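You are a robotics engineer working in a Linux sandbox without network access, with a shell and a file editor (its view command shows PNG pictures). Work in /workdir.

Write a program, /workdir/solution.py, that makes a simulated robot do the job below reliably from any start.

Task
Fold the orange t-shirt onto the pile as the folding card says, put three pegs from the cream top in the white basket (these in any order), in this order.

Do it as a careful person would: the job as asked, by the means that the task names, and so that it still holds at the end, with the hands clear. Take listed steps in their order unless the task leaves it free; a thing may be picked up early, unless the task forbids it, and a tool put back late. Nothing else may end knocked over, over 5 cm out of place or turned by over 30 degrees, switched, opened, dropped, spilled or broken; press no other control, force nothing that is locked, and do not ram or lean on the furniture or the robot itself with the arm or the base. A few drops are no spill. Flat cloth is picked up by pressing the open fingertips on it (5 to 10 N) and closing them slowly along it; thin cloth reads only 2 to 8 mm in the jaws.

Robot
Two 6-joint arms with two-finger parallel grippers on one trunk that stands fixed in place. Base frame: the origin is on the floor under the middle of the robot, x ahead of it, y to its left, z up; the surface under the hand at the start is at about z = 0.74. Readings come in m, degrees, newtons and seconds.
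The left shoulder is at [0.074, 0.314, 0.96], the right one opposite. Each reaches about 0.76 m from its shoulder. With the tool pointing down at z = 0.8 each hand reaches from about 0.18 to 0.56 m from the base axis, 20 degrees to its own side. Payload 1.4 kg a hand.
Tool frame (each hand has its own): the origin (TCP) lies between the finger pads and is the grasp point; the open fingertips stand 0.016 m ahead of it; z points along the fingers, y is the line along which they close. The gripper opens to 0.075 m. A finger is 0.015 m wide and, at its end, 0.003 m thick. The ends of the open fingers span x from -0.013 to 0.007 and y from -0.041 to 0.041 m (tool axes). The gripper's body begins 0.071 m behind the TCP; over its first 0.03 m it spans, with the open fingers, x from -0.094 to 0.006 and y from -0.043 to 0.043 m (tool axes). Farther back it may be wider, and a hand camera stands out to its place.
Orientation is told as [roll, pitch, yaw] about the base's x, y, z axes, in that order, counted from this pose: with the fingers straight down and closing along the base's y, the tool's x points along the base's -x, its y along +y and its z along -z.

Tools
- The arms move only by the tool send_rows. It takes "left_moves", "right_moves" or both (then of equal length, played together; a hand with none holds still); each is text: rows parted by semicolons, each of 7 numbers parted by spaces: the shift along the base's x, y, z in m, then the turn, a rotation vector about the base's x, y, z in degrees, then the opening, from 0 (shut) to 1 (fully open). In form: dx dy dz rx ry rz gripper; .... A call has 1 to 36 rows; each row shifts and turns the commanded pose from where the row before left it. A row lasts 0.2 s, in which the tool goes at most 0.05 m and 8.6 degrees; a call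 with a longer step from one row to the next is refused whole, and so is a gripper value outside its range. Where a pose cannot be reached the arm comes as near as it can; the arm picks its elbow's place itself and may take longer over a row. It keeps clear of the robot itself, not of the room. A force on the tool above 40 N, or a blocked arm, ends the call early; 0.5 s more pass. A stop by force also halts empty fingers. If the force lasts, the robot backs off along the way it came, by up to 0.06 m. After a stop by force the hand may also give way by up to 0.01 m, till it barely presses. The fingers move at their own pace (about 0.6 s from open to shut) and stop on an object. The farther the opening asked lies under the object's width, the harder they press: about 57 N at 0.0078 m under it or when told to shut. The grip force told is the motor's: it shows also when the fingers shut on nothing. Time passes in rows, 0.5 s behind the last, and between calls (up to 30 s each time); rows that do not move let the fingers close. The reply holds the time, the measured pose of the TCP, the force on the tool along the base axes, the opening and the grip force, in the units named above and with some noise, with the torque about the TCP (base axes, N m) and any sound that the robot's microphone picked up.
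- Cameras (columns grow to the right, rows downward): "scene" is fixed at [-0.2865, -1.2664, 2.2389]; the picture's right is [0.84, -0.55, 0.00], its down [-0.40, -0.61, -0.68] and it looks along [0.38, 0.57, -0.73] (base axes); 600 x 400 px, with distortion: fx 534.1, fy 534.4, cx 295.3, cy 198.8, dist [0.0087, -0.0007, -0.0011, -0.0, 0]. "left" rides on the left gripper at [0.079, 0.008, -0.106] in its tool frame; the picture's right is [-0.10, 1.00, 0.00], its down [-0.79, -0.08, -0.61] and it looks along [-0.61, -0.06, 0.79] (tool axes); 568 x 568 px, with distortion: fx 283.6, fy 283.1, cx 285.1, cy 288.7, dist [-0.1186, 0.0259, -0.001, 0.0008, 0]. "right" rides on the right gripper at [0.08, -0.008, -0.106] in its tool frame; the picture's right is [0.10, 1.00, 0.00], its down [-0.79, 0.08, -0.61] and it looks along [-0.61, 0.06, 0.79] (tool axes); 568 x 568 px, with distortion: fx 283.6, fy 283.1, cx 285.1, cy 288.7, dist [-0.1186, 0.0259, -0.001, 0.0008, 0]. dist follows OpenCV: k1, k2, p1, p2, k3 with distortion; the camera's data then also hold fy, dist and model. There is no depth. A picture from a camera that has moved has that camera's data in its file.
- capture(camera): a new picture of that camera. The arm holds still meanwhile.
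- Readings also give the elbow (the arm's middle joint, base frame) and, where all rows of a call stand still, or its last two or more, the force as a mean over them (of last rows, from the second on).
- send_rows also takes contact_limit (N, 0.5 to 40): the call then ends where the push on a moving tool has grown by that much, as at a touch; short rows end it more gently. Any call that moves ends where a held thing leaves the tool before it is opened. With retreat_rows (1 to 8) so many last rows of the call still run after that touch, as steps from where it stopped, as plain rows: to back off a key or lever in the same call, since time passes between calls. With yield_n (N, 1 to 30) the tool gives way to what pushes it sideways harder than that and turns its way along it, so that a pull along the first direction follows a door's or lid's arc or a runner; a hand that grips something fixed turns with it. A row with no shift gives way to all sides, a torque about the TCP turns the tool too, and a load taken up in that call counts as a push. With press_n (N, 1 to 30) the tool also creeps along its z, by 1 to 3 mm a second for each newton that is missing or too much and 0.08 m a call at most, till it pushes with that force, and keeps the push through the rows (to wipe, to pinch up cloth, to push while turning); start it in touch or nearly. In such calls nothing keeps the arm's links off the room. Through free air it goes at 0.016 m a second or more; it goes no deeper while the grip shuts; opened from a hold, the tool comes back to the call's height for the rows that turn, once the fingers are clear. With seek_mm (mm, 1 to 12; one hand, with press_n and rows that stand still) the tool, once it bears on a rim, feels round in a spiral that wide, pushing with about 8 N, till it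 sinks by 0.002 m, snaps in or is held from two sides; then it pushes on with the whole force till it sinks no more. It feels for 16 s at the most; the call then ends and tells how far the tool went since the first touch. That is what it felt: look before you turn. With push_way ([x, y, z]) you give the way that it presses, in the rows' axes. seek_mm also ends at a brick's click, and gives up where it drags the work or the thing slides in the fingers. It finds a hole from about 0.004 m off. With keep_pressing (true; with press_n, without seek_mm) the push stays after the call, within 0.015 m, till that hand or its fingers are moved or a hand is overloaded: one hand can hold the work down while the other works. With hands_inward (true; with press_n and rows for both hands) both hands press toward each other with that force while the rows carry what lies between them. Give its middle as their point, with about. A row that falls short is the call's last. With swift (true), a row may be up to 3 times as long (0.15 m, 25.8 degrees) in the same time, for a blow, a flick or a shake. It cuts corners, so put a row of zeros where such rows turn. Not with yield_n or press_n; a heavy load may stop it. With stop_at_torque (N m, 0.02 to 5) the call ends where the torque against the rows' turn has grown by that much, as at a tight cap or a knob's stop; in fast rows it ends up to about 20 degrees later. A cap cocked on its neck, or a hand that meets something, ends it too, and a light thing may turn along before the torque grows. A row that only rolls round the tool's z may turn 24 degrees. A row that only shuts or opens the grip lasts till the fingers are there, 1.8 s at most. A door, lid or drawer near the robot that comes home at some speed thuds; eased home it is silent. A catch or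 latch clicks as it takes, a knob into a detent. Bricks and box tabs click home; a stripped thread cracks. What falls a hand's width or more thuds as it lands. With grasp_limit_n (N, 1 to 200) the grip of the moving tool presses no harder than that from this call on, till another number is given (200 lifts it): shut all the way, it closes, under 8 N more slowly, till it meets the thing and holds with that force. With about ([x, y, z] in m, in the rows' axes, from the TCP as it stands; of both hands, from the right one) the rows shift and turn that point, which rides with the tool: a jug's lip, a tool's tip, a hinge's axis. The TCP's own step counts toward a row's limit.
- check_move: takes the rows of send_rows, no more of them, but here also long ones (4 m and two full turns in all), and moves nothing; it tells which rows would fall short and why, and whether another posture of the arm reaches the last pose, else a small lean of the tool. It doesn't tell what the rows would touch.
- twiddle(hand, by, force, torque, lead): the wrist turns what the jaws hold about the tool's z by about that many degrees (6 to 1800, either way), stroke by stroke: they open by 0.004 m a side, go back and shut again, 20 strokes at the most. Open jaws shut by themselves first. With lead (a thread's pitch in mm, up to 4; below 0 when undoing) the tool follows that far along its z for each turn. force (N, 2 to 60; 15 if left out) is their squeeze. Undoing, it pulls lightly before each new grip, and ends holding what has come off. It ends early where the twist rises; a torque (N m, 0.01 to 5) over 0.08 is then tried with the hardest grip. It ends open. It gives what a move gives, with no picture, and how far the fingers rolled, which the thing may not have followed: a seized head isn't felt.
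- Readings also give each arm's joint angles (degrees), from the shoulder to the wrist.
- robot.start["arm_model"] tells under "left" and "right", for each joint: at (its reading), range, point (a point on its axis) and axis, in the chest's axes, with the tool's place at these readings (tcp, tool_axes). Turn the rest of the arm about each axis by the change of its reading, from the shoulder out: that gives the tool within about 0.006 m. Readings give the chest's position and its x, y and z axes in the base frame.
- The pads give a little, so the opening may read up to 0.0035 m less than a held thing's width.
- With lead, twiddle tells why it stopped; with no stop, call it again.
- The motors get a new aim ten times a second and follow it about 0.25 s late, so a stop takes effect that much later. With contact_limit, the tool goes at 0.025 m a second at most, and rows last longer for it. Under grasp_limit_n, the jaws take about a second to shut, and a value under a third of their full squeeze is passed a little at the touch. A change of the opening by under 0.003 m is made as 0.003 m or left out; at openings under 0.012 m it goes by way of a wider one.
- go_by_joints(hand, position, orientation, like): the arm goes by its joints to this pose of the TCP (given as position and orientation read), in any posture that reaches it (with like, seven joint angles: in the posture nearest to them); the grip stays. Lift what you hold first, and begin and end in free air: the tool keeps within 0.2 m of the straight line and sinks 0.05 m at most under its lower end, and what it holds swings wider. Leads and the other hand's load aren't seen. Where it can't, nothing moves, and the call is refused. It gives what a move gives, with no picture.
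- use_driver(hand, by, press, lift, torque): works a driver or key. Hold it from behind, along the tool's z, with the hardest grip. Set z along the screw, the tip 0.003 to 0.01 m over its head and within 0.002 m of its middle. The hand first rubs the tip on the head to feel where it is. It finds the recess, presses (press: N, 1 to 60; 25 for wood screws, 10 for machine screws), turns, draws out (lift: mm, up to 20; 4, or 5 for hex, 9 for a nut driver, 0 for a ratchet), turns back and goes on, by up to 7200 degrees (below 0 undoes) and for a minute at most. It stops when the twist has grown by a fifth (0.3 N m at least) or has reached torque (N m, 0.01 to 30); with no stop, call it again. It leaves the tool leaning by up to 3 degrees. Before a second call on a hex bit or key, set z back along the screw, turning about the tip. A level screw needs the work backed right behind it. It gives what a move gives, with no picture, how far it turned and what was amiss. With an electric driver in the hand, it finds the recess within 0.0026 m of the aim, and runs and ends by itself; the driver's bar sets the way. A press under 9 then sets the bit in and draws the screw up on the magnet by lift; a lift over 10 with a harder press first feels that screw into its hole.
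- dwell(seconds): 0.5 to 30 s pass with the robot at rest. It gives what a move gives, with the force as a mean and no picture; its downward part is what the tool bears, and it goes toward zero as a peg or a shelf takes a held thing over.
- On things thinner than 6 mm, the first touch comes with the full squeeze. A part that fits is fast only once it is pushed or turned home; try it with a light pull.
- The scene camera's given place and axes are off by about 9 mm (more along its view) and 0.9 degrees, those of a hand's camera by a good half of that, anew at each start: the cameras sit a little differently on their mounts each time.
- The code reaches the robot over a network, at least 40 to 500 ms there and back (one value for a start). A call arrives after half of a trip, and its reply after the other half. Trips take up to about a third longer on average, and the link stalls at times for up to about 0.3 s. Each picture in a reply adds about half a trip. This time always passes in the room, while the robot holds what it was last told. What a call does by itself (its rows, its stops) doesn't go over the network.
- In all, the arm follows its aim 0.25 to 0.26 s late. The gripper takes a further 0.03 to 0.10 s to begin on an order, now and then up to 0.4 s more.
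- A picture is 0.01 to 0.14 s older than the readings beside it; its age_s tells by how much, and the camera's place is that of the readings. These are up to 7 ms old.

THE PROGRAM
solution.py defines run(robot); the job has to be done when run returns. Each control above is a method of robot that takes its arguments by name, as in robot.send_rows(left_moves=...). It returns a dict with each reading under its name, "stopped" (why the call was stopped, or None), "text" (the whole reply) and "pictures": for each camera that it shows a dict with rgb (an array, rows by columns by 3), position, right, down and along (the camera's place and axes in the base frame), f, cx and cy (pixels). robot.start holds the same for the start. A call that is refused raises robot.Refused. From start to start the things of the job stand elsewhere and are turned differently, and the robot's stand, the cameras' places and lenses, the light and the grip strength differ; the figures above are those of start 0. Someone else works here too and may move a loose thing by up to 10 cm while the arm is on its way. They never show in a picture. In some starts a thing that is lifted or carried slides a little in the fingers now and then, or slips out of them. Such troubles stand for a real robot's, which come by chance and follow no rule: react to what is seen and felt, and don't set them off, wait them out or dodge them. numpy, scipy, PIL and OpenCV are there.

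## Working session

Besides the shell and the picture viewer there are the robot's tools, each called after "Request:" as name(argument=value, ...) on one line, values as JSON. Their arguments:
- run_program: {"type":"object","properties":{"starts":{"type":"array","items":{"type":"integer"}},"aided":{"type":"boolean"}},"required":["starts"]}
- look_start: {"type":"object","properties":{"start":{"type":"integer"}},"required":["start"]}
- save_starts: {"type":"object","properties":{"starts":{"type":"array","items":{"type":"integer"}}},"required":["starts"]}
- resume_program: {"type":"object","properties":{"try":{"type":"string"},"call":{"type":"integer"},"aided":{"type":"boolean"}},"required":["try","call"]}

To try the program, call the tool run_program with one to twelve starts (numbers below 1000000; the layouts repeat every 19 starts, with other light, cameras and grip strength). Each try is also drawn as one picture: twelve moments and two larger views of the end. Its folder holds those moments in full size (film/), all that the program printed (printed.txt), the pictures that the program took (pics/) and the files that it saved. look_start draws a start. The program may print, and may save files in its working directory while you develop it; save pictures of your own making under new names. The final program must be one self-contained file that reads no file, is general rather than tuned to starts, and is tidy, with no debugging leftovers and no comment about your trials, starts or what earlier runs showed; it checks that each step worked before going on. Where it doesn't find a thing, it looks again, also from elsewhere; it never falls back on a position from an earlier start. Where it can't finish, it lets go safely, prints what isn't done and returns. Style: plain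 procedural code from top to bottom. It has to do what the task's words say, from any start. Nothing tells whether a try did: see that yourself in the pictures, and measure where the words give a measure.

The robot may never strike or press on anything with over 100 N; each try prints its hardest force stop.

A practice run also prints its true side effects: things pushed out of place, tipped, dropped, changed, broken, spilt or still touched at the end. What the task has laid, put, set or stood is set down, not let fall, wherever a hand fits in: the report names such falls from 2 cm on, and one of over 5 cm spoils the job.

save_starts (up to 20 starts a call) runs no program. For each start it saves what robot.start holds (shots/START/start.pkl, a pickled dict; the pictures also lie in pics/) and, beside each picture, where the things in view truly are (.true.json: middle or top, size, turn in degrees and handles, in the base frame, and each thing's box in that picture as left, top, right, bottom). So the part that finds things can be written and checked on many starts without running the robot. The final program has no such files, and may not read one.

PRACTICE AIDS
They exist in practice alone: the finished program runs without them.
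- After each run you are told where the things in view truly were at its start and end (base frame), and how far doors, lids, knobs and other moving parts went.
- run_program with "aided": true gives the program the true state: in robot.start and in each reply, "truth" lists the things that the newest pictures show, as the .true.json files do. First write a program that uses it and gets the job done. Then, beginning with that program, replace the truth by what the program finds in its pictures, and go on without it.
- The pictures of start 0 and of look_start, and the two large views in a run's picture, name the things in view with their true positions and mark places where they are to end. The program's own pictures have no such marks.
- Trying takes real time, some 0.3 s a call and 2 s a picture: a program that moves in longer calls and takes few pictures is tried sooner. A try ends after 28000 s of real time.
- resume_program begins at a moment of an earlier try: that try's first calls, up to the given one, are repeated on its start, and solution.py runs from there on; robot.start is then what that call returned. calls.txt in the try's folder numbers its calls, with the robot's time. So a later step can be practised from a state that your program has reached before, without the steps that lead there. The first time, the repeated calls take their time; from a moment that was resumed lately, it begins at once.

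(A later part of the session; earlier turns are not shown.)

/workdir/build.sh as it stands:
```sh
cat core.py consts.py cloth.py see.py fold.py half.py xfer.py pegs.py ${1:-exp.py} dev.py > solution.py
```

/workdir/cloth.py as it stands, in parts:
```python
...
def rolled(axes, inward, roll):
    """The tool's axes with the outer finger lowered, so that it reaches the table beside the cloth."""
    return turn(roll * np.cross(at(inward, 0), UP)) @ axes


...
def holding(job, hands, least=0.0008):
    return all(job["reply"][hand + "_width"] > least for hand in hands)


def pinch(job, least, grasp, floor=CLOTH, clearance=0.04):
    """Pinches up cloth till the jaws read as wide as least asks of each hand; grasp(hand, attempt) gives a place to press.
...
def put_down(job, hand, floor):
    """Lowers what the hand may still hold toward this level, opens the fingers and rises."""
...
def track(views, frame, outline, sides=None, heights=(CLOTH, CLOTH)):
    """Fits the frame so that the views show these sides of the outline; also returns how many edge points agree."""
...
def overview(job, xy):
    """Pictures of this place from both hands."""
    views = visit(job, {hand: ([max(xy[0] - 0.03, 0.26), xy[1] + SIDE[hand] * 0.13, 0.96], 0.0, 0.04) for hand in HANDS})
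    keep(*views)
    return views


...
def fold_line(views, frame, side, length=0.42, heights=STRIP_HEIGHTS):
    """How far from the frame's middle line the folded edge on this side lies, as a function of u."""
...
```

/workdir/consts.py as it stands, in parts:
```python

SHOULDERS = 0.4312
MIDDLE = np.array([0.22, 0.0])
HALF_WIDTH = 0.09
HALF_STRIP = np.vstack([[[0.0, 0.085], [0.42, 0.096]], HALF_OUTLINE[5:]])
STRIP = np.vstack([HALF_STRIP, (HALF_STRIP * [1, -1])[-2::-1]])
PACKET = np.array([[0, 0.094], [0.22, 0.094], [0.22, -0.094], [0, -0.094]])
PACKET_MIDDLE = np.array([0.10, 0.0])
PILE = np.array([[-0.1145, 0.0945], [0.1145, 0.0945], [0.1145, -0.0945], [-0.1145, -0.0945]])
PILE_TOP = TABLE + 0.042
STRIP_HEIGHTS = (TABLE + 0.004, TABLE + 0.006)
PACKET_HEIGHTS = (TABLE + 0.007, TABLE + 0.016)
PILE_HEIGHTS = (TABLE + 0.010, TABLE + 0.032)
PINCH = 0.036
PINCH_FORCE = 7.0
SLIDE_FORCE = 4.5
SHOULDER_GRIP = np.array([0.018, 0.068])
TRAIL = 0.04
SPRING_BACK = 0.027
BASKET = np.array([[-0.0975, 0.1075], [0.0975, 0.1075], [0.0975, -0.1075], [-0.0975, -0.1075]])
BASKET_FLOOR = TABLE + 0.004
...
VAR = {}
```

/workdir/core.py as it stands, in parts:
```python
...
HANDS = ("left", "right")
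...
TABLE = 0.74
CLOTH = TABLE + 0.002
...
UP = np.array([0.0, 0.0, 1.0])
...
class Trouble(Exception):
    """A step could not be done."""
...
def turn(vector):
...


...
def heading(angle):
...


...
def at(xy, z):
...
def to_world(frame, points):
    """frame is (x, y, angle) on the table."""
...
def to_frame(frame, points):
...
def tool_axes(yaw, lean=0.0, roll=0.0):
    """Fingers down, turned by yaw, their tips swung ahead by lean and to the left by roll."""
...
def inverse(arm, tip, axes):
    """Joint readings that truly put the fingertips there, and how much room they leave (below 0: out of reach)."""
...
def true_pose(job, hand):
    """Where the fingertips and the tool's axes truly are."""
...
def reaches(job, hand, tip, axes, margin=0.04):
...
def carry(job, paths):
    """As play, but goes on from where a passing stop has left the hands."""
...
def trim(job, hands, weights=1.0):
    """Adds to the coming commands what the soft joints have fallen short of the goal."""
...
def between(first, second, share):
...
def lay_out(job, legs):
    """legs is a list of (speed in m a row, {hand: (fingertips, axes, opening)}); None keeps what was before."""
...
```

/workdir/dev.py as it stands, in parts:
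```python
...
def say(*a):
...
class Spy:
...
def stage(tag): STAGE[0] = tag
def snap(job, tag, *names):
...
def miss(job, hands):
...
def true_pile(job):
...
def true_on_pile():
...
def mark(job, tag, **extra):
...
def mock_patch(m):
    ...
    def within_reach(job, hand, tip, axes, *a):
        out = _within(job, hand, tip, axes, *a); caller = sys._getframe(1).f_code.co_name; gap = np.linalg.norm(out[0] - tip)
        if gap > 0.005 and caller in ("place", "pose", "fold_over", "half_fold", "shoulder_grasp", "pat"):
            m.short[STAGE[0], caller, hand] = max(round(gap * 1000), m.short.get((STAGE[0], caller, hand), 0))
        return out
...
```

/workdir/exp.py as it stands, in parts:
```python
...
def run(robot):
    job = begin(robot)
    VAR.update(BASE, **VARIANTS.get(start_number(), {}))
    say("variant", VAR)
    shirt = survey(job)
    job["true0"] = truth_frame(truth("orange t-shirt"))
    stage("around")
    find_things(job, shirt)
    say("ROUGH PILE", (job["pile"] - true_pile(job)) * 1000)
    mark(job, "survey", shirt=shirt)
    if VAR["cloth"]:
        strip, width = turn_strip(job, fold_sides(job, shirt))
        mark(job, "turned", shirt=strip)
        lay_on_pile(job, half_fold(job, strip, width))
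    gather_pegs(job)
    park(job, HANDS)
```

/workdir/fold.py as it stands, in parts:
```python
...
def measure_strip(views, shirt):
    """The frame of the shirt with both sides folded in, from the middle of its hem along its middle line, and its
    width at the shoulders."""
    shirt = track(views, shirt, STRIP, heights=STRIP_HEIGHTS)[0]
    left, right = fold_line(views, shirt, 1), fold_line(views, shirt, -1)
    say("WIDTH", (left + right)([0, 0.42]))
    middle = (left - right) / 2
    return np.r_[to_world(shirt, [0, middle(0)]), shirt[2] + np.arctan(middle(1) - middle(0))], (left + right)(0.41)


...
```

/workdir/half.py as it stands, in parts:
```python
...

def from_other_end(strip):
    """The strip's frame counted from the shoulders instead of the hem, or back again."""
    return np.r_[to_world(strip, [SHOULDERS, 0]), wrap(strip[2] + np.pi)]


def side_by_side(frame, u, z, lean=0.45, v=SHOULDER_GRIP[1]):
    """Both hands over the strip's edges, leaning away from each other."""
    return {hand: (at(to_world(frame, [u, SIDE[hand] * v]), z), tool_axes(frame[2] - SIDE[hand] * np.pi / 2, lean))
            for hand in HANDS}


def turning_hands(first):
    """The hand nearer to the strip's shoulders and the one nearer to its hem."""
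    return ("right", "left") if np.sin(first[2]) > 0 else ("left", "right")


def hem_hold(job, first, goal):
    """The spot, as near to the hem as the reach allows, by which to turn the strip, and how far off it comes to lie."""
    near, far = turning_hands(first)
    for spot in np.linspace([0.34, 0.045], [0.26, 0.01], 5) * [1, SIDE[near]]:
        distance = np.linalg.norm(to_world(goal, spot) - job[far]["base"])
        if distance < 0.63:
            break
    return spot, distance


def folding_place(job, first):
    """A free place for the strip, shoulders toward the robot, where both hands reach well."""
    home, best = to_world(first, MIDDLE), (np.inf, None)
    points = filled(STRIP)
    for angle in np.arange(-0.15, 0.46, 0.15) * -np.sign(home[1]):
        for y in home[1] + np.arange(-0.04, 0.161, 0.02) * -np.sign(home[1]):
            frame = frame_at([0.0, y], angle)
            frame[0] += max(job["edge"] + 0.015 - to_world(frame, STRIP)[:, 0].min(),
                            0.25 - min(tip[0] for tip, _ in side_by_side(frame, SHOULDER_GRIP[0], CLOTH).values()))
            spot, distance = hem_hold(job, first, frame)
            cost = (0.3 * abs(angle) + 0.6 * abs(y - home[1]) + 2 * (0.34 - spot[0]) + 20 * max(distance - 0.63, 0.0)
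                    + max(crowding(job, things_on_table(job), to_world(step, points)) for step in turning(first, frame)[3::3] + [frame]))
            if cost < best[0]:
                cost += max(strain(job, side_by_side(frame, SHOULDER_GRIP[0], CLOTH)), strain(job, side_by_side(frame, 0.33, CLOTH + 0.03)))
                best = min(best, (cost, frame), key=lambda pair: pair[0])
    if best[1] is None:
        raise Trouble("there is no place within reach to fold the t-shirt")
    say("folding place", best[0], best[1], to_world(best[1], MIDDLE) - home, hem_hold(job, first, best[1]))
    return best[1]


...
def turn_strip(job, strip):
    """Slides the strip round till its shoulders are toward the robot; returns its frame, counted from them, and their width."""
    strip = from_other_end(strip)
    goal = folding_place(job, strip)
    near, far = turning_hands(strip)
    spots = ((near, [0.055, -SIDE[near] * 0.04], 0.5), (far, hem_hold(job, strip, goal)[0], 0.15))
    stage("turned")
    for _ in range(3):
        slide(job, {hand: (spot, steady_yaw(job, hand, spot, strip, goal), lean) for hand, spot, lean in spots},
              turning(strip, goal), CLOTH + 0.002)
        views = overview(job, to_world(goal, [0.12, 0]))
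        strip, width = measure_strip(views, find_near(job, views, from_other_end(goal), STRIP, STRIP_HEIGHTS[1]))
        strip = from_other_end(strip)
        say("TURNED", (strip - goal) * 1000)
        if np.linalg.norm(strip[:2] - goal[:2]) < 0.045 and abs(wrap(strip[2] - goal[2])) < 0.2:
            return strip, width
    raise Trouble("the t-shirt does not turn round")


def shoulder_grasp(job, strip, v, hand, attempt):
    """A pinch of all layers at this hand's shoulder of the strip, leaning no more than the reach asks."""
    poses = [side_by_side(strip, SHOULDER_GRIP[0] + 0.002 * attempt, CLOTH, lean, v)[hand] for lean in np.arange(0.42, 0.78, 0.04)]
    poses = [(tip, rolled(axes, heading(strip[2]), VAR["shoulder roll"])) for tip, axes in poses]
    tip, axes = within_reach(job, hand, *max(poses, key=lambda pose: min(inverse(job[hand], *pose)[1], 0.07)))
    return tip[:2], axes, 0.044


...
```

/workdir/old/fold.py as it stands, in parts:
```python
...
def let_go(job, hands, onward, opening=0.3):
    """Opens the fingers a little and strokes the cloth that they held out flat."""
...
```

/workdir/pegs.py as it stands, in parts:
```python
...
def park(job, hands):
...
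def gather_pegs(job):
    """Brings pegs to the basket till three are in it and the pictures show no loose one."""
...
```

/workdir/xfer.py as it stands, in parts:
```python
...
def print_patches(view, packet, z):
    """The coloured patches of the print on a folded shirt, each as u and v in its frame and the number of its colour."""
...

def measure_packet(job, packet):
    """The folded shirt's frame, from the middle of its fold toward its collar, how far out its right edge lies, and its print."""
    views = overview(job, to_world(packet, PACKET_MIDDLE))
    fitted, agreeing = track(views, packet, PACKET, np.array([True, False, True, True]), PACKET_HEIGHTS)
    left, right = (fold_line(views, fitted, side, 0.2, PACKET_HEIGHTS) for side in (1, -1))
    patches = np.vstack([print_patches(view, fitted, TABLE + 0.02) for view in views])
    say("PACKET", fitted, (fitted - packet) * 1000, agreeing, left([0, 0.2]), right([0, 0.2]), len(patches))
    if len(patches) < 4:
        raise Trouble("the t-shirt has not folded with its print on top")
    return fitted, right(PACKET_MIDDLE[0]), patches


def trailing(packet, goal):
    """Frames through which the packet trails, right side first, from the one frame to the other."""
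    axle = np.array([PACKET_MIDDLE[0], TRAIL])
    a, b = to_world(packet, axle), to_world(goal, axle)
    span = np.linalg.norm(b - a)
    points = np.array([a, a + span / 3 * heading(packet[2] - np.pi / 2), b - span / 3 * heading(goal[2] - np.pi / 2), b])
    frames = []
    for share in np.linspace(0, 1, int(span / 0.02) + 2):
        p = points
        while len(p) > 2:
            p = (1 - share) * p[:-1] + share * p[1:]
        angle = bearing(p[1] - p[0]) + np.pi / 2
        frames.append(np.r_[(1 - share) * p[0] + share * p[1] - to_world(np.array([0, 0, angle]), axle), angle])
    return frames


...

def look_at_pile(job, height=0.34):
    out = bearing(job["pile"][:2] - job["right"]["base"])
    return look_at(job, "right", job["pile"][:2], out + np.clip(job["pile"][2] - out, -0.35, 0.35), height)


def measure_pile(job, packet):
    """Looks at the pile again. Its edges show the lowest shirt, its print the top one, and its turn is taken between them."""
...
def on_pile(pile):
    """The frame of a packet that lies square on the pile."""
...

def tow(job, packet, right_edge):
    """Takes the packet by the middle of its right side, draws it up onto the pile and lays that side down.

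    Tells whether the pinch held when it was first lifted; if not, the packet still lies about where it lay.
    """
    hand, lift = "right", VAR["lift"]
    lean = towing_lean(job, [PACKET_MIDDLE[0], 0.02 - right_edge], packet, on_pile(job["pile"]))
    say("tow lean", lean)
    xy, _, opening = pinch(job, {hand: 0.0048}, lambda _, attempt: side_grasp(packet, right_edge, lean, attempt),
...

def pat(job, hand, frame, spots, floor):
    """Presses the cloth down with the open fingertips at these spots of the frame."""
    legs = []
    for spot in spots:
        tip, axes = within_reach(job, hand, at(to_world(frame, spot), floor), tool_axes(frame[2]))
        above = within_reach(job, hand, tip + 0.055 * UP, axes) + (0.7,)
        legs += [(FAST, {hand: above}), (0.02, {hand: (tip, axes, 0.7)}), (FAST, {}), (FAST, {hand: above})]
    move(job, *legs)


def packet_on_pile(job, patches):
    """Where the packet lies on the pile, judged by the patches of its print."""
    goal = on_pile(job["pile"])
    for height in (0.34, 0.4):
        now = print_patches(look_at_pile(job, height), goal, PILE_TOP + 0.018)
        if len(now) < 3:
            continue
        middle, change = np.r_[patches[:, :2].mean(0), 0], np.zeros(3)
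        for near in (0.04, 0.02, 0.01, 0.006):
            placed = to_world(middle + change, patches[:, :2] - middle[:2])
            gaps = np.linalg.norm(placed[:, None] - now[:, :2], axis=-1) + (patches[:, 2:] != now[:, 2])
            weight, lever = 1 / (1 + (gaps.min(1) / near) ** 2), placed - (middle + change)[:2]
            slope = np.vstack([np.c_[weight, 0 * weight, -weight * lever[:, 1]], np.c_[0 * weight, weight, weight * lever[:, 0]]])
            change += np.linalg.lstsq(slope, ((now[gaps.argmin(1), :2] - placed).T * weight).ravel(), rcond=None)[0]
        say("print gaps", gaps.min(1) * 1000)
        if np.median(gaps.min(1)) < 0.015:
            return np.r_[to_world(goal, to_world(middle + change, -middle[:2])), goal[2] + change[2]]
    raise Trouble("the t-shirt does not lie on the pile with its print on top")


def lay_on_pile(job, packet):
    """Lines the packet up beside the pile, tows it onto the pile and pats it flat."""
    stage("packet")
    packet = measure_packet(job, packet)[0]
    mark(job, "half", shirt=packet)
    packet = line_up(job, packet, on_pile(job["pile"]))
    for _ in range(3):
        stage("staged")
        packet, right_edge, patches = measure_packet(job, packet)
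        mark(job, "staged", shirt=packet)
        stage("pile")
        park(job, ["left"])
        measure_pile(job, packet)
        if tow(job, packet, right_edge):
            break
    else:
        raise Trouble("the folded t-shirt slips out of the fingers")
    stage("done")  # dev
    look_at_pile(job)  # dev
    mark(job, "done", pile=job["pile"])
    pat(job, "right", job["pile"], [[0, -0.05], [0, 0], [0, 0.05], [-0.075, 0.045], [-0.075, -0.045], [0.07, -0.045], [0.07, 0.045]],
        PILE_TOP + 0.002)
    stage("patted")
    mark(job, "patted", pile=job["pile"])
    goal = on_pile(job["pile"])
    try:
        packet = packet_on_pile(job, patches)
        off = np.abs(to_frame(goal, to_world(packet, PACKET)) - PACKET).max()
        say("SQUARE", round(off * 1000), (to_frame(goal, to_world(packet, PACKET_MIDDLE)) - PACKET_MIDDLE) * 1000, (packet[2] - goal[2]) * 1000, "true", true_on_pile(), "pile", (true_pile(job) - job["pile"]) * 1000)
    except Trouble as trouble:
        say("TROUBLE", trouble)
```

```bash
cd /workdir
python3 - <<'E'
def sub(f,a,b,n=1):
    s=open(f).read(); assert s.count(a)>=1,(f,a); open(f,'w').write(s.replace(a,b) if n==0 else s.replace(a,b,n))
sub('consts.py','SHOULDERS = 0.4312\n','')
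sub('consts.py','SHOULDER_GRIP = np.array([0.018, 0.068])\nTRAIL = 0.04\nSPRING_BACK = 0.027\n','HEM_GRIP = np.array([0.018, 0.064])\n')
sub('fold.py','width at the shoulders."""','width at the hem."""')
sub('fold.py','(left + right)(0.41)','(left + right)(0.02)')
s=open('half.py').read()
i=s.index('def from_other_end'); j=s.index('def side_by_side'); s=s[:i]+s[j:]
s=s.replace('SHOULDER_GRIP','HEM_GRIP').replace('lean=0.45, v','lean=0.48, v')
s=s.replace("nearer to the strip's shoulders and the one nearer to its hem","nearer to the strip's hem and the one nearer to its collar")
s=s.replace('hem_hold','far_hold').replace('as near to the hem as the reach','as near to the collar as the reach').replace('shoulders toward the robot, where','hem toward the robot, where')
s=s.replace('''till its shoulders are toward the robot; returns its frame, counted from them, and their width."""
    strip = from_other_end(strip)
''','''till its hem is toward the robot; returns its frame and the hem's width."""
''').replace('from_other_end(goal)','goal').replace('        strip = from_other_end(strip)\n','')
i=s.index('def shoulder_grasp')
s=s[:i]+'''def hem_grasp(job, strip, v, hand, attempt):
    """A pinch of all layers at this hand's corner of the strip's hem, leaning no more than the reach asks."""
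    poses = [side_by_side(strip, HEM_GRIP[0] + 0.002 * attempt, CLOTH, lean, v)[hand] for lean in np.arange(0.46, 0.78, 0.04)]
    poses = [(tip, rolled(axes, heading(strip[2]), VAR["hem roll"])) for tip, axes in poses]
    tip, axes = within_reach(job, hand, *max(poses, key=lambda pose: min(inverse(job[hand], *pose)[1], 0.07)))
    return tip[:2], axes, 0.044


def half_fold(job, strip, width):
    """Lifts the hem, which draws the collar nearer, and lays it over the shoulders; returns the packet's frame."""
    v = np.clip(width / 2 - 0.022, 0.059, 0.072)
    pinch(job, dict.fromkeys(HANDS, 0.0024), lambda hand, attempt: hem_grasp(job, strip, v, hand, attempt))
    held = {hand: true_pose(job, hand) for hand in HANDS}
    first = np.mean([to_frame(strip, tip)[0] for tip, _ in held.values()])
    landing = VAR["landing"]
    way = [(first, z) for z in np.linspace(0.014, VAR["h"], 9)]
    for share in np.sin(np.linspace(0, 1.2, 17)[1:]) / np.sin(1.2):
        way.append((first + share * (landing - first), 0.017 + (VAR["h"] - 0.017) * (1 - share ** VAR["power"])))
    paths = {hand: [] for hand in HANDS}
    for i, (u, z) in enumerate(way, 1):
        for hand, (tip, axes) in side_by_side(strip, u, CLOTH + z, 0.46, v + VAR["spread"] * min(i / 8, 1)).items():
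            axes = between(held[hand] + (0,), (tip, axes, 0), min(i / 4, 1))[1]
            paths[hand].append(within_reach(job, hand, tip, axes, 0.7) + (0.0,))
    carry(job, {hand: path[:9] for hand, path in paths.items()})  # dev
    snap(job, "up", *HANDS)  # dev
    paths = {hand: path[9:] for hand, path in paths.items()}  # dev
    if not (carry(job, paths) and holding(job, HANDS)):
        raise Trouble("the hem could not be laid over the shoulders")
    say("half end", *miss(job, HANDS))
    let_go(job, HANDS, heading(strip[2]))
    return np.r_[to_world(strip, [landing - 0.175, 0]), strip[2]]
'''
open('half.py','w').write(s)
s=open('xfer.py').read()
i=s.index('def measure_packet'); j=s.index('def look_at_pile')
s=s[:i]+'''def measure_packet(job, packet):
    """The folded shirt's frame, from the middle of its fold toward its collar, and how far out its left edge lies."""
    views = overview(job, to_world(packet, PACKET_MIDDLE))
    fitted, agreeing = track(views, packet, PACKET, np.array([True, False, True, True]), PACKET_HEIGHTS)
    left, right = (fold_line(views, fitted, side, 0.2, PACKET_HEIGHTS) for side in (1, -1))
    say("PACKET", fitted, (fitted - packet) * 1000, agreeing, left([0, 0.2]), right([0, 0.2]))
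    return fitted, left(PACKET_MIDDLE[0])


def carrying_lean(job, packet, goal):
    """How far the fingers have to lean ahead to reach the packet's left side here and its right side on the pile."""
    stations = ((packet, 0.07, CLOTH), (packet, 0.07, CLOTH + 0.06), (goal, -0.07, PILE_TOP), (goal, -0.07, PILE_TOP + 0.06))
    return next((lean for lean in np.arange(0, 0.5, 0.04) if all(
        reaches(job, "right", at(to_world(frame, [PACKET_MIDDLE[0], v]), z), tool_axes(frame[2], lean), 0.07)
        for frame, v, z in stations)), 0.5)


def side_grasp(job, packet, left_edge, lean, attempt):
    """A pinch of all layers at the packet's left edge, where it hangs straight under the hand."""
    opening = min(VAR["opening"] + 0.006 * attempt, 0.066)
    spot = [VAR["tow u"] + 0.015 * lean, left_edge + 0.005 - opening / 2]
    axes = rolled(tool_axes(packet[2], lean), heading(packet[2] - np.pi / 2), 0.12)
    say("room", inverse(job["right"], at(to_world(packet, spot), CLOTH), axes)[1])
    return to_world(packet, spot), axes, opening


'''+s[j:]
i=s.index('def tow('); j=s.index('def pat(')
s=s[:i]+'''def turn_over(job, packet, left_edge):
    """Takes the packet by the middle of its left side and turns it over like a page, drawing it onto the pile.

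    Tells whether the pinch held when it was first lifted; if not, the packet still lies about where it lay.
    """
    hand, lift, goal = "right", VAR["lift"], on_pile(job["pile"])
    lean = carrying_lean(job, packet, goal)
    say("tow lean", lean)
    xy = pinch(job, {hand: 0.0052}, lambda _, attempt: side_grasp(job, packet, left_edge, lean, attempt), CLOTH + 0.002, 0.06)[hand][0]
    (u, first), last = to_frame(packet, xy), VAR["last v"]

    def pose(frame, v, z, grip=0.0):
        return within_reach(job, hand, at(to_world(frame, [u, v]), z), tool_axes(frame[2], lean), 0.9) + (grip,)

    carry(job, {hand: [pose(packet, first - 0.3 * z, CLOTH + z) for z in (0.02, 0.04, 0.06)]})
    if not holding(job, [hand], 0.002):
        put_down(job, hand, CLOTH + 0.015)
        return False
    ways = [pose(packet, first - 0.09, TABLE + VAR["hang"])]
    if to_frame(goal, ways[0][0])[1] > VAR["entry"]:
        ways.append(pose(goal, VAR["entry"], TABLE + VAR["hang"]))
    ways += [pose(goal, VAR["entry"] - 0.11, PILE_TOP + lift), pose(goal, last + 0.55 * lift, PILE_TOP + lift)]
    path = [within_reach(job, hand, tip, axes, 0.9) + (0.0,) for tip, axes, _ in lay_out(job, [(0.03, {hand: way}) for way in ways])[hand]]
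    carry(job, {hand: path + path[-1:]})
    say("towed", *miss(job, [hand]))
    trim(job, [hand], np.array([0.7, 0.7, 0.3]))
    snap(job, "tow", "right")
    start = to_frame(goal, job[hand]["goal"][0])[1]
    carry(job, {hand: [pose(goal, start + share * (last - start), PILE_TOP + lift - share * (lift - 0.012))
                       for share in np.linspace(0, 1, 7)[1:]]})
    say("laid", *miss(job, [hand]))
    if not holding(job, [hand]):
        raise Trouble("the folded t-shirt has slipped out of the fingers")
    carry(job, {hand: [pose(goal, last - d, PILE_TOP + z, grip) for d, z, grip in (
        (0, 0.012, 0.2), (0.002, 0.014, 0.4), (0.004, 0.016, 0.6), (0.008, 0.018, 0.6), (0.014, 0.03, 0.6), (0.016, 0.07, 0.6))]})
    return True


'''+s[j:]
i=s.index('def packet_on_pile')
s=s[:i]+'''def lay_on_pile(job, packet):
    """Turns the packet over onto the pile and pats it flat."""
    for _ in range(3):
        stage("packet")
        packet, left_edge = measure_packet(job, packet)
        mark(job, "half", shirt=packet)
        stage("pile")
        park(job, ["left"])
        measure_pile(job, packet)
        if turn_over(job, packet, left_edge):
            break
    else:
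        raise Trouble("the folded t-shirt slips out of the fingers")
    stage("done")  # dev
    look_at_pile(job)  # dev
    mark(job, "done", pile=job["pile"])
    pat(job, "right", job["pile"], [[0, -0.05], [0, 0], [0, 0.05], [-0.075, 0.045], [-0.075, -0.045], [0.07, -0.045], [0.07, 0.045]],
        PILE_TOP + 0.002)
    stage("patted")
    patches = print_patches(look_at_pile(job), on_pile(job["pile"]), PILE_TOP + 0.018)
    mark(job, "patted", pile=job["pile"])
    say("SQUARE", len(patches), "true", true_on_pile(), "pile", (true_pile(job) - job["pile"]) * 1000)
'''
open('xfer.py','w').write(s)
sub('dev.py','"half_fold", "shoulder_grasp"','"half_fold", "hem_grasp"')
s=open('exp.py').read()
import re
s=re.sub(r'BASE = .*\nVARIANTS = .*\n','''BASE = {"hem roll": 0.06, "h": 0.22, "landing": 0.272, "power": 3.0, "spread": 0.004, "lift": 0.10, "tow u": 0.11, "opening": 0.052,
        "hang": 0.22, "entry": 0.24, "last v": -0.068, "cloth": True, "pegs": True}
VARIANTS = {}
''',s).replace('    gather_pegs(job)\n','    if VAR["pegs"]:\n        gather_pegs(job)\n')
open('exp.py','w').write(s)
E
sed -i 's/"pegs": True/"pegs": False/' exp.py; sh build.sh && (G='room|folding place|tow lean' python3 mock.py 0 1 2 3 4 5 6 7 8 9 > /tmp/m1.txt 2>&1 & G='room|folding place|tow lean' python3 mock.py 10 11 12 13 14 15 16 17 18 > /tmp/m2.txt 2>&1; wait); cat /tmp/m1.txt /tmp/m2.txt | cut -c1-200 | sed "s/'[a-z]*.arms': -[0-9]*,*//g" | paste - - - - | cut -c1-330
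```

```text
folding place 0.164 [ 0.232  -0.0297  0.    ] [0.136 0.04 ] (array([ 0.32  , -0.0362]), np.float64(0.6131461961019332))	tow lean 0.2	room 0.019361629569444136	folding place 0.257 [ 0.2418 -0.1203  0.15  ] [ 0.1433 -0.02  ] (array([ 0.3   , -0.0275]), np.float64(0.6285595745320476))
tow lean 0.24	room 0.1724864625663521	folding place 1.6983244982372823 [ 0.232  -0.1739  0.    ] [ 0.0908 -0.02  ] (array([ 0.26, -0.01]), np.float64(0.6486751755707243))	tow lean 0.5
room 0.437565764621878	folding place 0.09199999999999998 [ 0.232  -0.0008 -0.    ] [ 0.136 -0.02 ] (array([0.34 , 0.045]), np.float64(0.6170091010283235))	tow lean 0.32	room 0.018367965026310395
folding place 0.32734924167236257 [ 0.2418 -0.043   0.15  ] [ 0.1433 -0.02  ] (array([ 0.34 , -0.045]), np.float64(0.6232481774035611))	tow lean 0.24	room 0.028992155589494525	folding place 0.23600000000000002 [ 0.232 -0.063  0.   ] [0.136 0.16 ] (array([0.34 , 0.045]), np.float64(0.5844541145173736))
tow lean 0.48	room 0.2268134432954818	folding place 0.6542467253413149 [ 0.2643  0.0139 -0.15  ] [0.1422 0.06  ] (array([0.34 , 0.045]), np.float64(0.6277056144503325))	tow lean 0.44
room 0.00829771163252273	folding place 0.8325567808232837 [ 0.2874 -0.0332 -0.15  ] [0.1422 0.1   ] (array([0.34 , 0.045]), np.float64(0.6268951539191677))	tow lean 0.5	room 0.0830016786354373
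folding place 0.09999999999999998 [ 0.232  0.019 -0.   ] [0.136 0.   ] (array([0.34 , 0.045]), np.float64(0.6282258000269895))	tow lean 0.4	room 0.012810925917206494	folding place 0.281 [ 0.2418 -0.1404  0.15  ] [0.1433 0.16  ] (array([0.34 , 0.045]), np.float64(0.5714307925201938))
tow lean 0.48	room 0.3469862302030756	start 0 t 136.1 cpu 8 { 'pile.room': -6} SHORT {}	start 1 t 137.8 cpu 7 {} SHORT {('near', 'fold_over', 'left'): 6}
start 2 t 137.2 cpu 12 {} SHORT {('near', 'fold_over', 'left'): 6, ('turned', 'half_fold', 'left'): 6, ('done', 'pat', 'right'): 10}	start 3 t 131.9 cpu 12 { 'pile.room': -7} SHORT {('near', 'fold_over', 'right'): 12}	start 4 t 132.5 cpu 9 { 'pile.room': 4} SHORT {}	start 5 t 138.4 cpu 15 {} SHORT {('near', 'fold_over', 'right')
start 6 t 138.1 cpu 11 { 'pile.room': -17} SHORT {}	start 7 t 138.3 cpu 10 { 'turned.white ba': 2} SHORT {('done', 'pat', 'right'): 45}	start 8 t 132.1 cpu 8 { 'pile.room': -12} SHORT {('near', 'fold_over', 'right'): 12}	start 9 t 141.8 cpu 15 {} SHORT {('turned', 'half_fold', 'left'): 6}
folding place 0.502 [ 0.2593 -0.1938  0.3   ] [ 0.1473 -0.02  ] (array([ 0.26, -0.01]), np.float64(0.6204334091735055))	tow lean 0.5	room 0.4351984779283534	folding place 0.7302467253413149 [0.2646 0.0442 0.15  ] [0.1422 0.02  ] (array([ 0.34 , -0.045]), np.float64(0.6016021334477124))
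tow lean 0.5	room -0.06608915135115456	folding place 0.44999999999999996 [ 0.2665 -0.1038  0.3   ] [0.1473 0.    ] (array([ 0.32  , -0.0362]), np.float64(0.6258089421355312))	tow lean 0.36
room 0.16547177932826984	folding place 0.31699999999999995 [ 0.2418 -0.1348  0.15  ] [ 0.1433 -0.02  ] (array([ 0.28  , -0.0188]), np.float64(0.6182700505940391))	tow lean 0.28	room 0.22089939551100934
folding place 0.5169999999999999 [ 0.2831 -0.1336  0.15  ] [0.0774 0.02  ] (array([ 0.26, -0.01]), np.float64(0.6290892926682045))	tow lean 0.5	room 0.2636480828291383	folding place 0.26500000000000007 [ 0.2418 -0.157   0.15  ] [0.1433 0.1   ] (array([0.34 , 0.045]), np.float64(0.5641830269565836))
tow lean 0.5	room 0.3948875786547929	folding place 0.6725567808232862 [ 0.2646  0.0054 -0.15  ] [0.1422 0.1   ] (array([0.34 , 0.045]), np.float64(0.6236627428459093))	tow lean 0.4
room 0.008262414307993725	folding place 0.842249916810711 [ 0.259  -0.1852  0.3   ] [ 0.1473 -0.04  ] (array([ 0.26, -0.01]), np.float64(0.6143409302134154))	tow lean 0.24	room 0.25378789197966584
folding place 0.15199999999999997 [ 0.232  -0.0062  0.    ] [0.136 0.12 ] (array([0.34 , 0.045]), np.float64(0.6138699548629059))	tow lean 0.32	room 0.030419156955914593	start 10 t 138.5 cpu 10 {} SHORT {('near', 'fold_over', 'left'): 6}
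start 11 t 136.3 cpu 11 { 'pile.room': -90} SHORT {}	start 12 t 138.5 cpu 13 {} SHORT {}	start 13 t 136.8 cpu 12 {} SHORT {}	start 14 t 135.8 cpu 12 {'far.white ba': 3, } SHORT {('done', 'pat', 'right'): 45}
start 15 t 138.9 cpu 12 {} SHORT {('turned', 'half_fold', 'left'): 6}	start 16 t 136.7 cpu 10 { 'pile.room': -17} SHORT {}	start 17 t 136.6 cpu 9 {} SHORT {}	start 18 t 137.1 cpu 12 {} SHORT {}
```

```bash
cd /workdir && python3 - <<'E'
def sub(f,a,b,n=1):
    s=open(f).read(); assert s.count(a)>=1,(f,a); open(f,'w').write(s.replace(a,b) if n==0 else s.replace(a,b,n))
s=open('xfer.py').read()
i=s.index('    stations = ((packet, 0.07'); j=s.index('def side_grasp')
s=s[:i]+'''    stations = ((packet, 0.07, CLOTH, -0.12), (goal, -0.07, PILE_TOP, 0.0), (goal, -0.07, PILE_TOP + 0.06, 0.0))
    return next((lean for lean in np.arange(0, 0.6, 0.04) if all(
        reaches(job, "right", at(to_world(frame, [PACKET_MIDDLE[0], v]), z), tool_axes(frame[2], lean, roll), 0.08)
        for frame, v, z, roll in stations)), 0.6)


'''+s[j:]
s=s.replace("axes = rolled(tool_axes(packet[2], lean), heading(packet[2] - np.pi / 2), 0.12)","axes = tool_axes(packet[2], lean, -0.12)")
open('xfer.py','w').write(s)
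sub('half.py','''+ 20 * max(distance - 0.63, 0.0)
''','''+ 20 * max(distance - 0.63, 0.0)
                    + 10 * max(np.linalg.norm(to_world(frame, [0.21, 0.07]) - job["right"]["base"]) - 0.53, 0.0)
''')
sub('half.py','''    for angle in np.arange(-0.15, 0.46, 0.15) * -np.sign(home[1]):
        for y in home[1] + np.arange(-0.04, 0.161, 0.02) * -np.sign(home[1]):''','''    for angle in np.arange(-0.3, 0.46, 0.15):
        for y in home[1] + np.arange(-0.12, 0.161, 0.02):''')
E
python3 - <<'E'
from core import *
a=tool_axes(0.3,0.2); 
def rolled(axes, inward, roll): return turn(roll * np.cross(at(inward, 0), UP)) @ axes
print(np.abs(rolled(a,heading(0.3-np.pi/2),0.12)-tool_axes(.3,.2,-.12)).max())
E
sh build.sh && (G='room|folding place|tow lean' python3 mock.py 0 1 2 3 4 5 6 7 8 9 > /tmp/m1.txt 2>&1 & G='room|folding place|tow lean' python3 mock.py 10 11 12 13 14 15 16 17 18 > /tmp/m2.txt 2>&1; wait); for n in $(seq 0 18); do echo -n "$n "; grep -hE "^(room|folding place|tow lean)" /tmp/mock_start$n/say.txt | sed -E 's/([0-9]\.[0-9]{3})[0-9]+/\1/g; s/np.float64|array//g' | tr '\n' ' '; echo; done; grep -h ^start /tmp/m1.txt /tmp/m2.txt | sed "s/'[a-z]*.arms': -[0-9]*,*//g" | grep -v "{ *} SHORT {}"
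```

```text
5.551115123125783e-17
0 folding place 0.164 [ 0.232  -0.029  0.    ] [0.136 0.04 ] (([ 0.32  , -0.036]), (0.613)) tow lean 0.28 room 0.059 
1 folding place 0.256 [ 0.241 -0.120  0.15  ] [ 0.143 -0.02  ] (([ 0.3   , -0.027]), (0.628)) tow lean 0.24 room 0.172 
2 folding place 1.698 [ 0.232  -0.173  0.    ] [ 0.090 -0.02  ] (([ 0.26, -0.01]), (0.648)) tow lean 0.6 room 0.495 
3 folding place 0.105 [ 0.232  -0.000  0.    ] [ 0.136 -0.02 ] (([0.34 , 0.045]), (0.617)) tow lean 0.4 room 0.056 
4 folding place 0.327 [ 0.241 -0.043   0.15  ] [ 0.143 -0.02  ] (([ 0.34 , -0.045]), (0.623)) tow lean 0.28 room 0.050 
5 folding place 0.236 [ 0.232 -0.063  0.   ] [0.136 0.16 ] (([0.34 , 0.045]), (0.584)) tow lean 0.48 room 0.226 
6 folding place 0.609 [ 0.276 -0.014  -0.3   ] [0.147 0.    ] (([0.34 , 0.045]), (0.600)) tow lean 0.44 room 0.065 
7 folding place 0.797 [ 0.299 -0.041 -0.3   ] [0.147 0.06  ] (([0.34 , 0.045]), (0.611)) tow lean 0.6 room 0.132 
8 folding place 0.121 [ 0.232 -0.001  0.   ] [ 0.136 -0.02 ] (([0.34 , 0.045]), (0.616)) tow lean 0.4 room 0.056 
9 folding place 0.281 [ 0.241 -0.140  0.15  ] [0.143 0.16  ] (([0.34 , 0.045]), (0.571)) tow lean 0.52 room 0.370 
10 folding place 0.502 [ 0.259 -0.193  0.3   ] [ 0.147 -0.02  ] (([ 0.26, -0.01]), (0.620)) tow lean 0.6 room 0.498 
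11 folding place 1.136 [ 0.288 -0.038  0.45  ] [0.147 0.    ] (([ 0.34 , -0.045]), (0.600)) tow lean 0.44 room 0.044 
12 folding place 0.449 [ 0.266 -0.103  0.3   ] [0.147 0.    ] (([ 0.32  , -0.036]), (0.625)) tow lean 0.36 room 0.165 
13 folding place 0.316 [ 0.241 -0.134  0.15  ] [ 0.143 -0.02  ] (([ 0.28  , -0.018]), (0.618)) tow lean 0.28 room 0.220 
14 folding place 0.516 [ 0.283 -0.133  0.15  ] [0.077 0.02  ] (([ 0.26, -0.01]), (0.629)) tow lean 0.6 room 0.323 
15 folding place 0.265 [ 0.241 -0.157   0.15  ] [0.143 0.1   ] (([0.34 , 0.045]), (0.564)) tow lean 0.6 room 0.454 
16 folding place 0.648 [ 0.277 -0.002 -0.3   ] [0.147 0.06  ] (([0.34 , 0.045]), (0.604)) tow lean 0.48 room 0.059 
17 folding place 0.580 [ 0.259  -0.205  0.3   ] [ 0.147 -0.06  ] (([ 0.26, -0.01]), (0.628)) tow lean 0.24 room 0.286 
18 folding place 0.152 [ 0.232  -0.006  0.    ] [0.136 0.12 ] (([0.34 , 0.045]), (0.613)) tow lean 0.4 room 0.068 
start 1 t 137.8 cpu 9 {} SHORT {('near', 'fold_over', 'left'): 6}
start 2 t 137.2 cpu 12 {} SHORT {('near', 'fold_over', 'left'): 6, ('turned', 'half_fold', 'left'): 6, ('done', 'pat', 'right'): 10}
start 3 t 132.1 cpu 8 {} SHORT {('near', 'fold_over', 'right'): 12}
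start 5 t 138.4 cpu 14 {} SHORT {('near', 'fold_over', 'right'): 6}
start 7 t 137.9 cpu 16 {} SHORT {('done', 'pat', 'right'): 45}
start 8 t 131.7 cpu 11 {} SHORT {('near', 'fold_over', 'right'): 12}
start 9 t 142.0 cpu 20 {} SHORT {('turned', 'half_fold', 'left'): 6}
start 10 t 139.1 cpu 13 {} SHORT {('near', 'fold_over', 'left'): 6}
start 14 t 135.8 cpu 12 {'far.white ba': 3, } SHORT {('done', 'pat', 'right'): 45}
start 15 t 138.9 cpu 20 {} SHORT {('turned', 'half_fold', 'left'): 6}
```

Request:
run_program(starts=[62,64,28,32,21,50], aided=true)

```text
start 62: the program ran to its end; ended at 196 s after 106 calls; force stops 0; side effects: none; picture: runs/023_start62/film.png
truly, at the start (base frame, m): orange t-shirt middle [0.465, -0.242, 0.742], its own corners (two of the hem, then the upper outer ends) [[0.309, -0.002, 0.742], [0.642, -0.018, 0.742], [0.711, -0.368, 0.743], [0.207, -0.344, 0.743]], the middle of its top edge [0.455, -0.444, 0.742], 100% lying open; peg middle [0.44, 0.153, 0.746], turned 57.0 degrees; white basket top [0.76, 0.244, 0.744], turned 2.0 degrees; peg middle [0.249, -0.604, 0.746], turned 11.0 degrees; peg middle [0.431, 0.439, 0.746], turned 162.0 degrees
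truly, at the end (base frame, m): orange t-shirt middle [0.441, -0.601, 0.785], its own corners (two of the hem, then the upper outer ends) [[0.529, -0.498, 0.752], [0.566, -0.637, 0.799], [0.438, -0.564, 0.8], [0.395, -0.477, 0.747]], the middle of its top edge [0.53, -0.587, 0.787], 35% lying open; peg middle [0.44, 0.153, 0.746], turned 57.0 degrees; white basket top [0.76, 0.244, 0.744], turned 2.0 degrees; peg middle [0.249, -0.604, 0.746], turned 11.0 degrees; folded orange t-shirt middle [0.454, -0.613, 0.771], turned -77.0 degrees; folded orange t-shirt middle [0.453, -0.604, 0.75], turned -80.0 degrees

start 64: the program ran to its end; ended at 165 s after 89 calls; force stops 0; side effects: none; picture: runs/023_start64/film.png
truly, at the start (base frame, m): orange t-shirt middle [0.564, -0.191, 0.742], its own corners (two of the hem, then the upper outer ends) [[0.444, 0.068, 0.742], [0.771, 0.005, 0.742], [0.79, -0.352, 0.743], [0.294, -0.256, 0.743]], the middle of its top edge [0.525, -0.39, 0.742], 100% lying open; peg middle [0.373, -0.571, 0.746], turned 114.0 degrees; white basket top [0.552, 0.199, 0.744], turned -75.0 degrees; peg middle [0.348, 0.297, 0.746], turned -174.0 degrees; peg middle [0.34, 0.18, 0.746], turned 50.0 degrees; folded orange t-shirt middle [0.556, -0.583, 0.771], turned -80.0 degrees; folded orange t-shirt middle [0.555, -0.574, 0.75], turned -82.0 degrees; blue scrap tray middle [0.38, -0.81, 0.751], turned -90.0 degrees; white basket middle [0.552, 0.199, 0.765], turned -75.0 degrees
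truly, at the end (base frame, m): orange t-shirt middle [0.556, -0.574, 0.793], its own corners (two of the hem, then the upper outer ends) [[0.67, -0.462, 0.742], [0.688, -0.619, 0.789], [0.552, -0.54, 0.787], [0.542, -0.585, 0.795]], the middle of its top edge [0.633, -0.558, 0.788], 30% lying open; peg middle [0.373, -0.571, 0.746], turned 114.0 degrees; white basket top [0.552, 0.199, 0.744], turned -75.0 degrees; peg middle [0.348, 0.297, 0.746], turned -174.0 degrees; peg middle [0.34, 0.18, 0.746], turned 50.0 degrees; white basket middle [0.552, 0.199, 0.765], turned -75.0 degrees; folded orange t-shirt middle [0.558, -0.588, 0.771], turned -79.0 degrees; folded orange t-shirt middle [0.557, -0.578, 0.75], turned -82.0 degrees

start 28: the program ran to its end; ended at 201 s after 92 calls; force stops 0; side effects: none; picture: runs/023_start28/film.png
truly, at the start (base frame, m): orange t-shirt middle [0.464, -0.291, 0.742], its own corners (two of the hem, then the upper outer ends) [[0.332, -0.038, 0.742], [0.662, -0.086, 0.742], [0.697, -0.441, 0.743], [0.198, -0.369, 0.743]], the middle of its top edge [0.435, -0.492, 0.742], 100% lying open; peg middle [0.325, 0.187, 0.746], turned 14.0 degrees; peg middle [0.361, 0.283, 0.746], turned -129.0 degrees; peg middle [0.268, -0.806, 0.746], turned -33.0 degrees; folded orange t-shirt middle [0.431, -0.646, 0.771], turned -95.0 degrees; folded orange t-shirt middle [0.429, -0.647, 0.75], turned -98.0 degrees; blue scrap tray middle [0.28, -0.91, 0.751], turned -90.0 degrees
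truly, at the end (base frame, m): orange t-shirt middle [0.424, -0.63, 0.786], its own corners (two of the hem, then the upper outer ends) [[0.537, -0.559, 0.755], [0.54, -0.707, 0.798], [0.439, -0.601, 0.788], [0.459, -0.496, 0.741]], the middle of its top edge [0.497, -0.635, 0.795], 34% lying open; peg middle [0.325, 0.187, 0.746], turned 14.0 degrees; white basket top [0.714, 0.191, 0.744], turned -161.0 degrees; peg middle [0.361, 0.283, 0.746], turned -129.0 degrees; peg middle [0.268, -0.806, 0.746], turned -33.0 degrees; folded orange t-shirt middle [0.432, -0.65, 0.771], turned -94.0 degrees; folded orange t-shirt middle [0.43, -0.65, 0.75], turned -97.0 degrees

start 32: the program ran to its end; ended at 160 s after 89 calls; force stops 0; side effects: none; picture: runs/023_start32/film.png
truly, at the start (base frame, m): orange t-shirt middle [0.464, -0.129, 0.742], its own corners (two of the hem, then the upper outer ends) [[0.66, -0.337, 0.742], [0.33, -0.381, 0.742], [0.199, -0.049, 0.743], [0.699, 0.018, 0.743]], the middle of its top edge [0.437, 0.072, 0.742], 100% lying open; peg middle [0.236, 0.353, 0.746], turned 96.0 degrees; white basket top [0.479, 0.278, 0.744], turned -71.0 degrees; peg middle [0.292, -0.524, 0.746], turned -60.0 degrees; peg middle [0.58, 0.479, 0.746], turned -53.0 degrees; folded orange t-shirt middle [0.474, -0.547, 0.771], turned -93.0 degrees; folded orange t-shirt middle [0.472, -0.546, 0.75], turned -95.0 degrees; white basket middle [0.479, 0.278, 0.765], turned -71.0 degrees; blue scrap tray middle [0.28, -0.76, 0.751], turned -90.0 degrees
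truly, at the end (base frame, m): orange t-shirt middle [0.46, -0.554, 0.791], its own corners (two of the hem, then the upper outer ends) [[0.584, -0.428, 0.742], [0.586, -0.576, 0.791], [0.481, -0.556, 0.793], [0.462, -0.598, 0.79]], the middle of its top edge [0.54, -0.57, 0.795], 30% lying open; peg middle [0.236, 0.353, 0.746], turned 96.0 degrees; white basket top [0.479, 0.278, 0.744], turned -71.0 degrees; peg middle [0.292, -0.524, 0.746], turned -60.0 degrees; peg middle [0.58, 0.479, 0.746], turned -53.0 degrees; white basket middle [0.479, 0.278, 0.765], turned -71.0 degrees; folded orange t-shirt middle [0.474, -0.547, 0.771], turned -93.0 degrees; folded orange t-shirt middle [0.472, -0.546, 0.75], turned -95.0 degrees; blue scrap tray middle [0.28, -0.76, 0.751], turned -90.0 degrees

start 21: the program ran to its end; ended at 183 s after 98 calls; force stops 0; side effects: none; picture: runs/023_start21/film.png
truly, at the start (base frame, m): orange t-shirt middle [0.465, -0.279, 0.742], its own corners (two of the hem, then the upper outer ends) [[0.622, -0.518, 0.742], [0.289, -0.503, 0.742], [0.218, -0.153, 0.743], [0.722, -0.175, 0.743]], the middle of its top edge [0.474, -0.076, 0.742], 100% lying open; peg middle [0.271, -0.639, 0.746], turned -20.0 degrees; white basket top [0.717, 0.04, 0.744], turned -107.0 degrees; peg middle [0.444, 0.275, 0.746], turned 43.0 degrees; peg middle [0.324, 0.097, 0.746], turned -136.0 degrees
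truly, at the end (base frame, m): orange t-shirt middle [0.481, -0.622, 0.782], its own corners (two of the hem, then the upper outer ends) [[0.632, -0.567, 0.742], [0.596, -0.691, 0.799], [0.491, -0.612, 0.792], [0.497, -0.526, 0.76]], the middle of its top edge [0.551, -0.657, 0.789], 34% lying open; peg middle [0.271, -0.639, 0.746], turned -20.0 degrees; white basket top [0.717, 0.04, 0.744], turned -107.0 degrees; peg middle [0.444, 0.275, 0.746], turned 43.0 degrees; peg middle [0.324, 0.097, 0.746], turned -136.0 degrees; folded orange t-shirt middle [0.476, -0.664, 0.771], turned -102.0 degrees; folded orange t-shirt middle [0.474, -0.663, 0.75], turned -105.0 degrees

start 50: the program ran to its end; ended at 203 s after 103 calls; force stops 0; side effects: none; picture: runs/023_start50/film.png
truly, at the start (base frame, m): orange t-shirt middle [0.515, -0.129, 0.742], its own corners (two of the hem, then the upper outer ends) [[0.687, -0.356, 0.742], [0.354, -0.365, 0.742], [0.26, -0.02, 0.743], [0.764, -0.008, 0.743]], the middle of its top edge [0.51, 0.074, 0.742], 100% lying open; peg middle [0.302, -0.567, 0.746], turned 100.0 degrees; white basket top [0.774, 0.462, 0.744], turned 83.0 degrees; peg middle [0.459, 0.412, 0.746], turned -123.0 degrees; peg middle [0.37, 0.468, 0.746], turned 174.0 degrees; folded orange t-shirt middle [0.495, -0.55, 0.771], turned -92.0 degrees; folded orange t-shirt middle [0.493, -0.549, 0.75], turned -95.0 degrees; blue scrap tray middle [0.33, -0.76, 0.751], turned -90.0 degrees
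truly, at the end (base frame, m): orange t-shirt middle [0.497, -0.521, 0.782], its own corners (two of the hem, then the upper outer ends) [[0.649, -0.451, 0.742], [0.592, -0.565, 0.789], [0.506, -0.509, 0.786], [0.552, -0.424, 0.755]], the middle of its top edge [0.563, -0.531, 0.794], 36% lying open; peg middle [0.302, -0.567, 0.746], turned 100.0 degrees; white basket top [0.774, 0.462, 0.744], turned 83.0 degrees; peg middle [0.459, 0.412, 0.746], turned -123.0 degrees; peg middle [0.37, 0.468, 0.746], turned 174.0 degrees; folded orange t-shirt middle [0.496, -0.553, 0.771], turned -91.0 degrees; folded orange t-shirt middle [0.494, -0.551, 0.75], turned -94.0 degrees; blue scrap tray middle [0.33, -0.76, 0.751], turned -90.0 degrees
```

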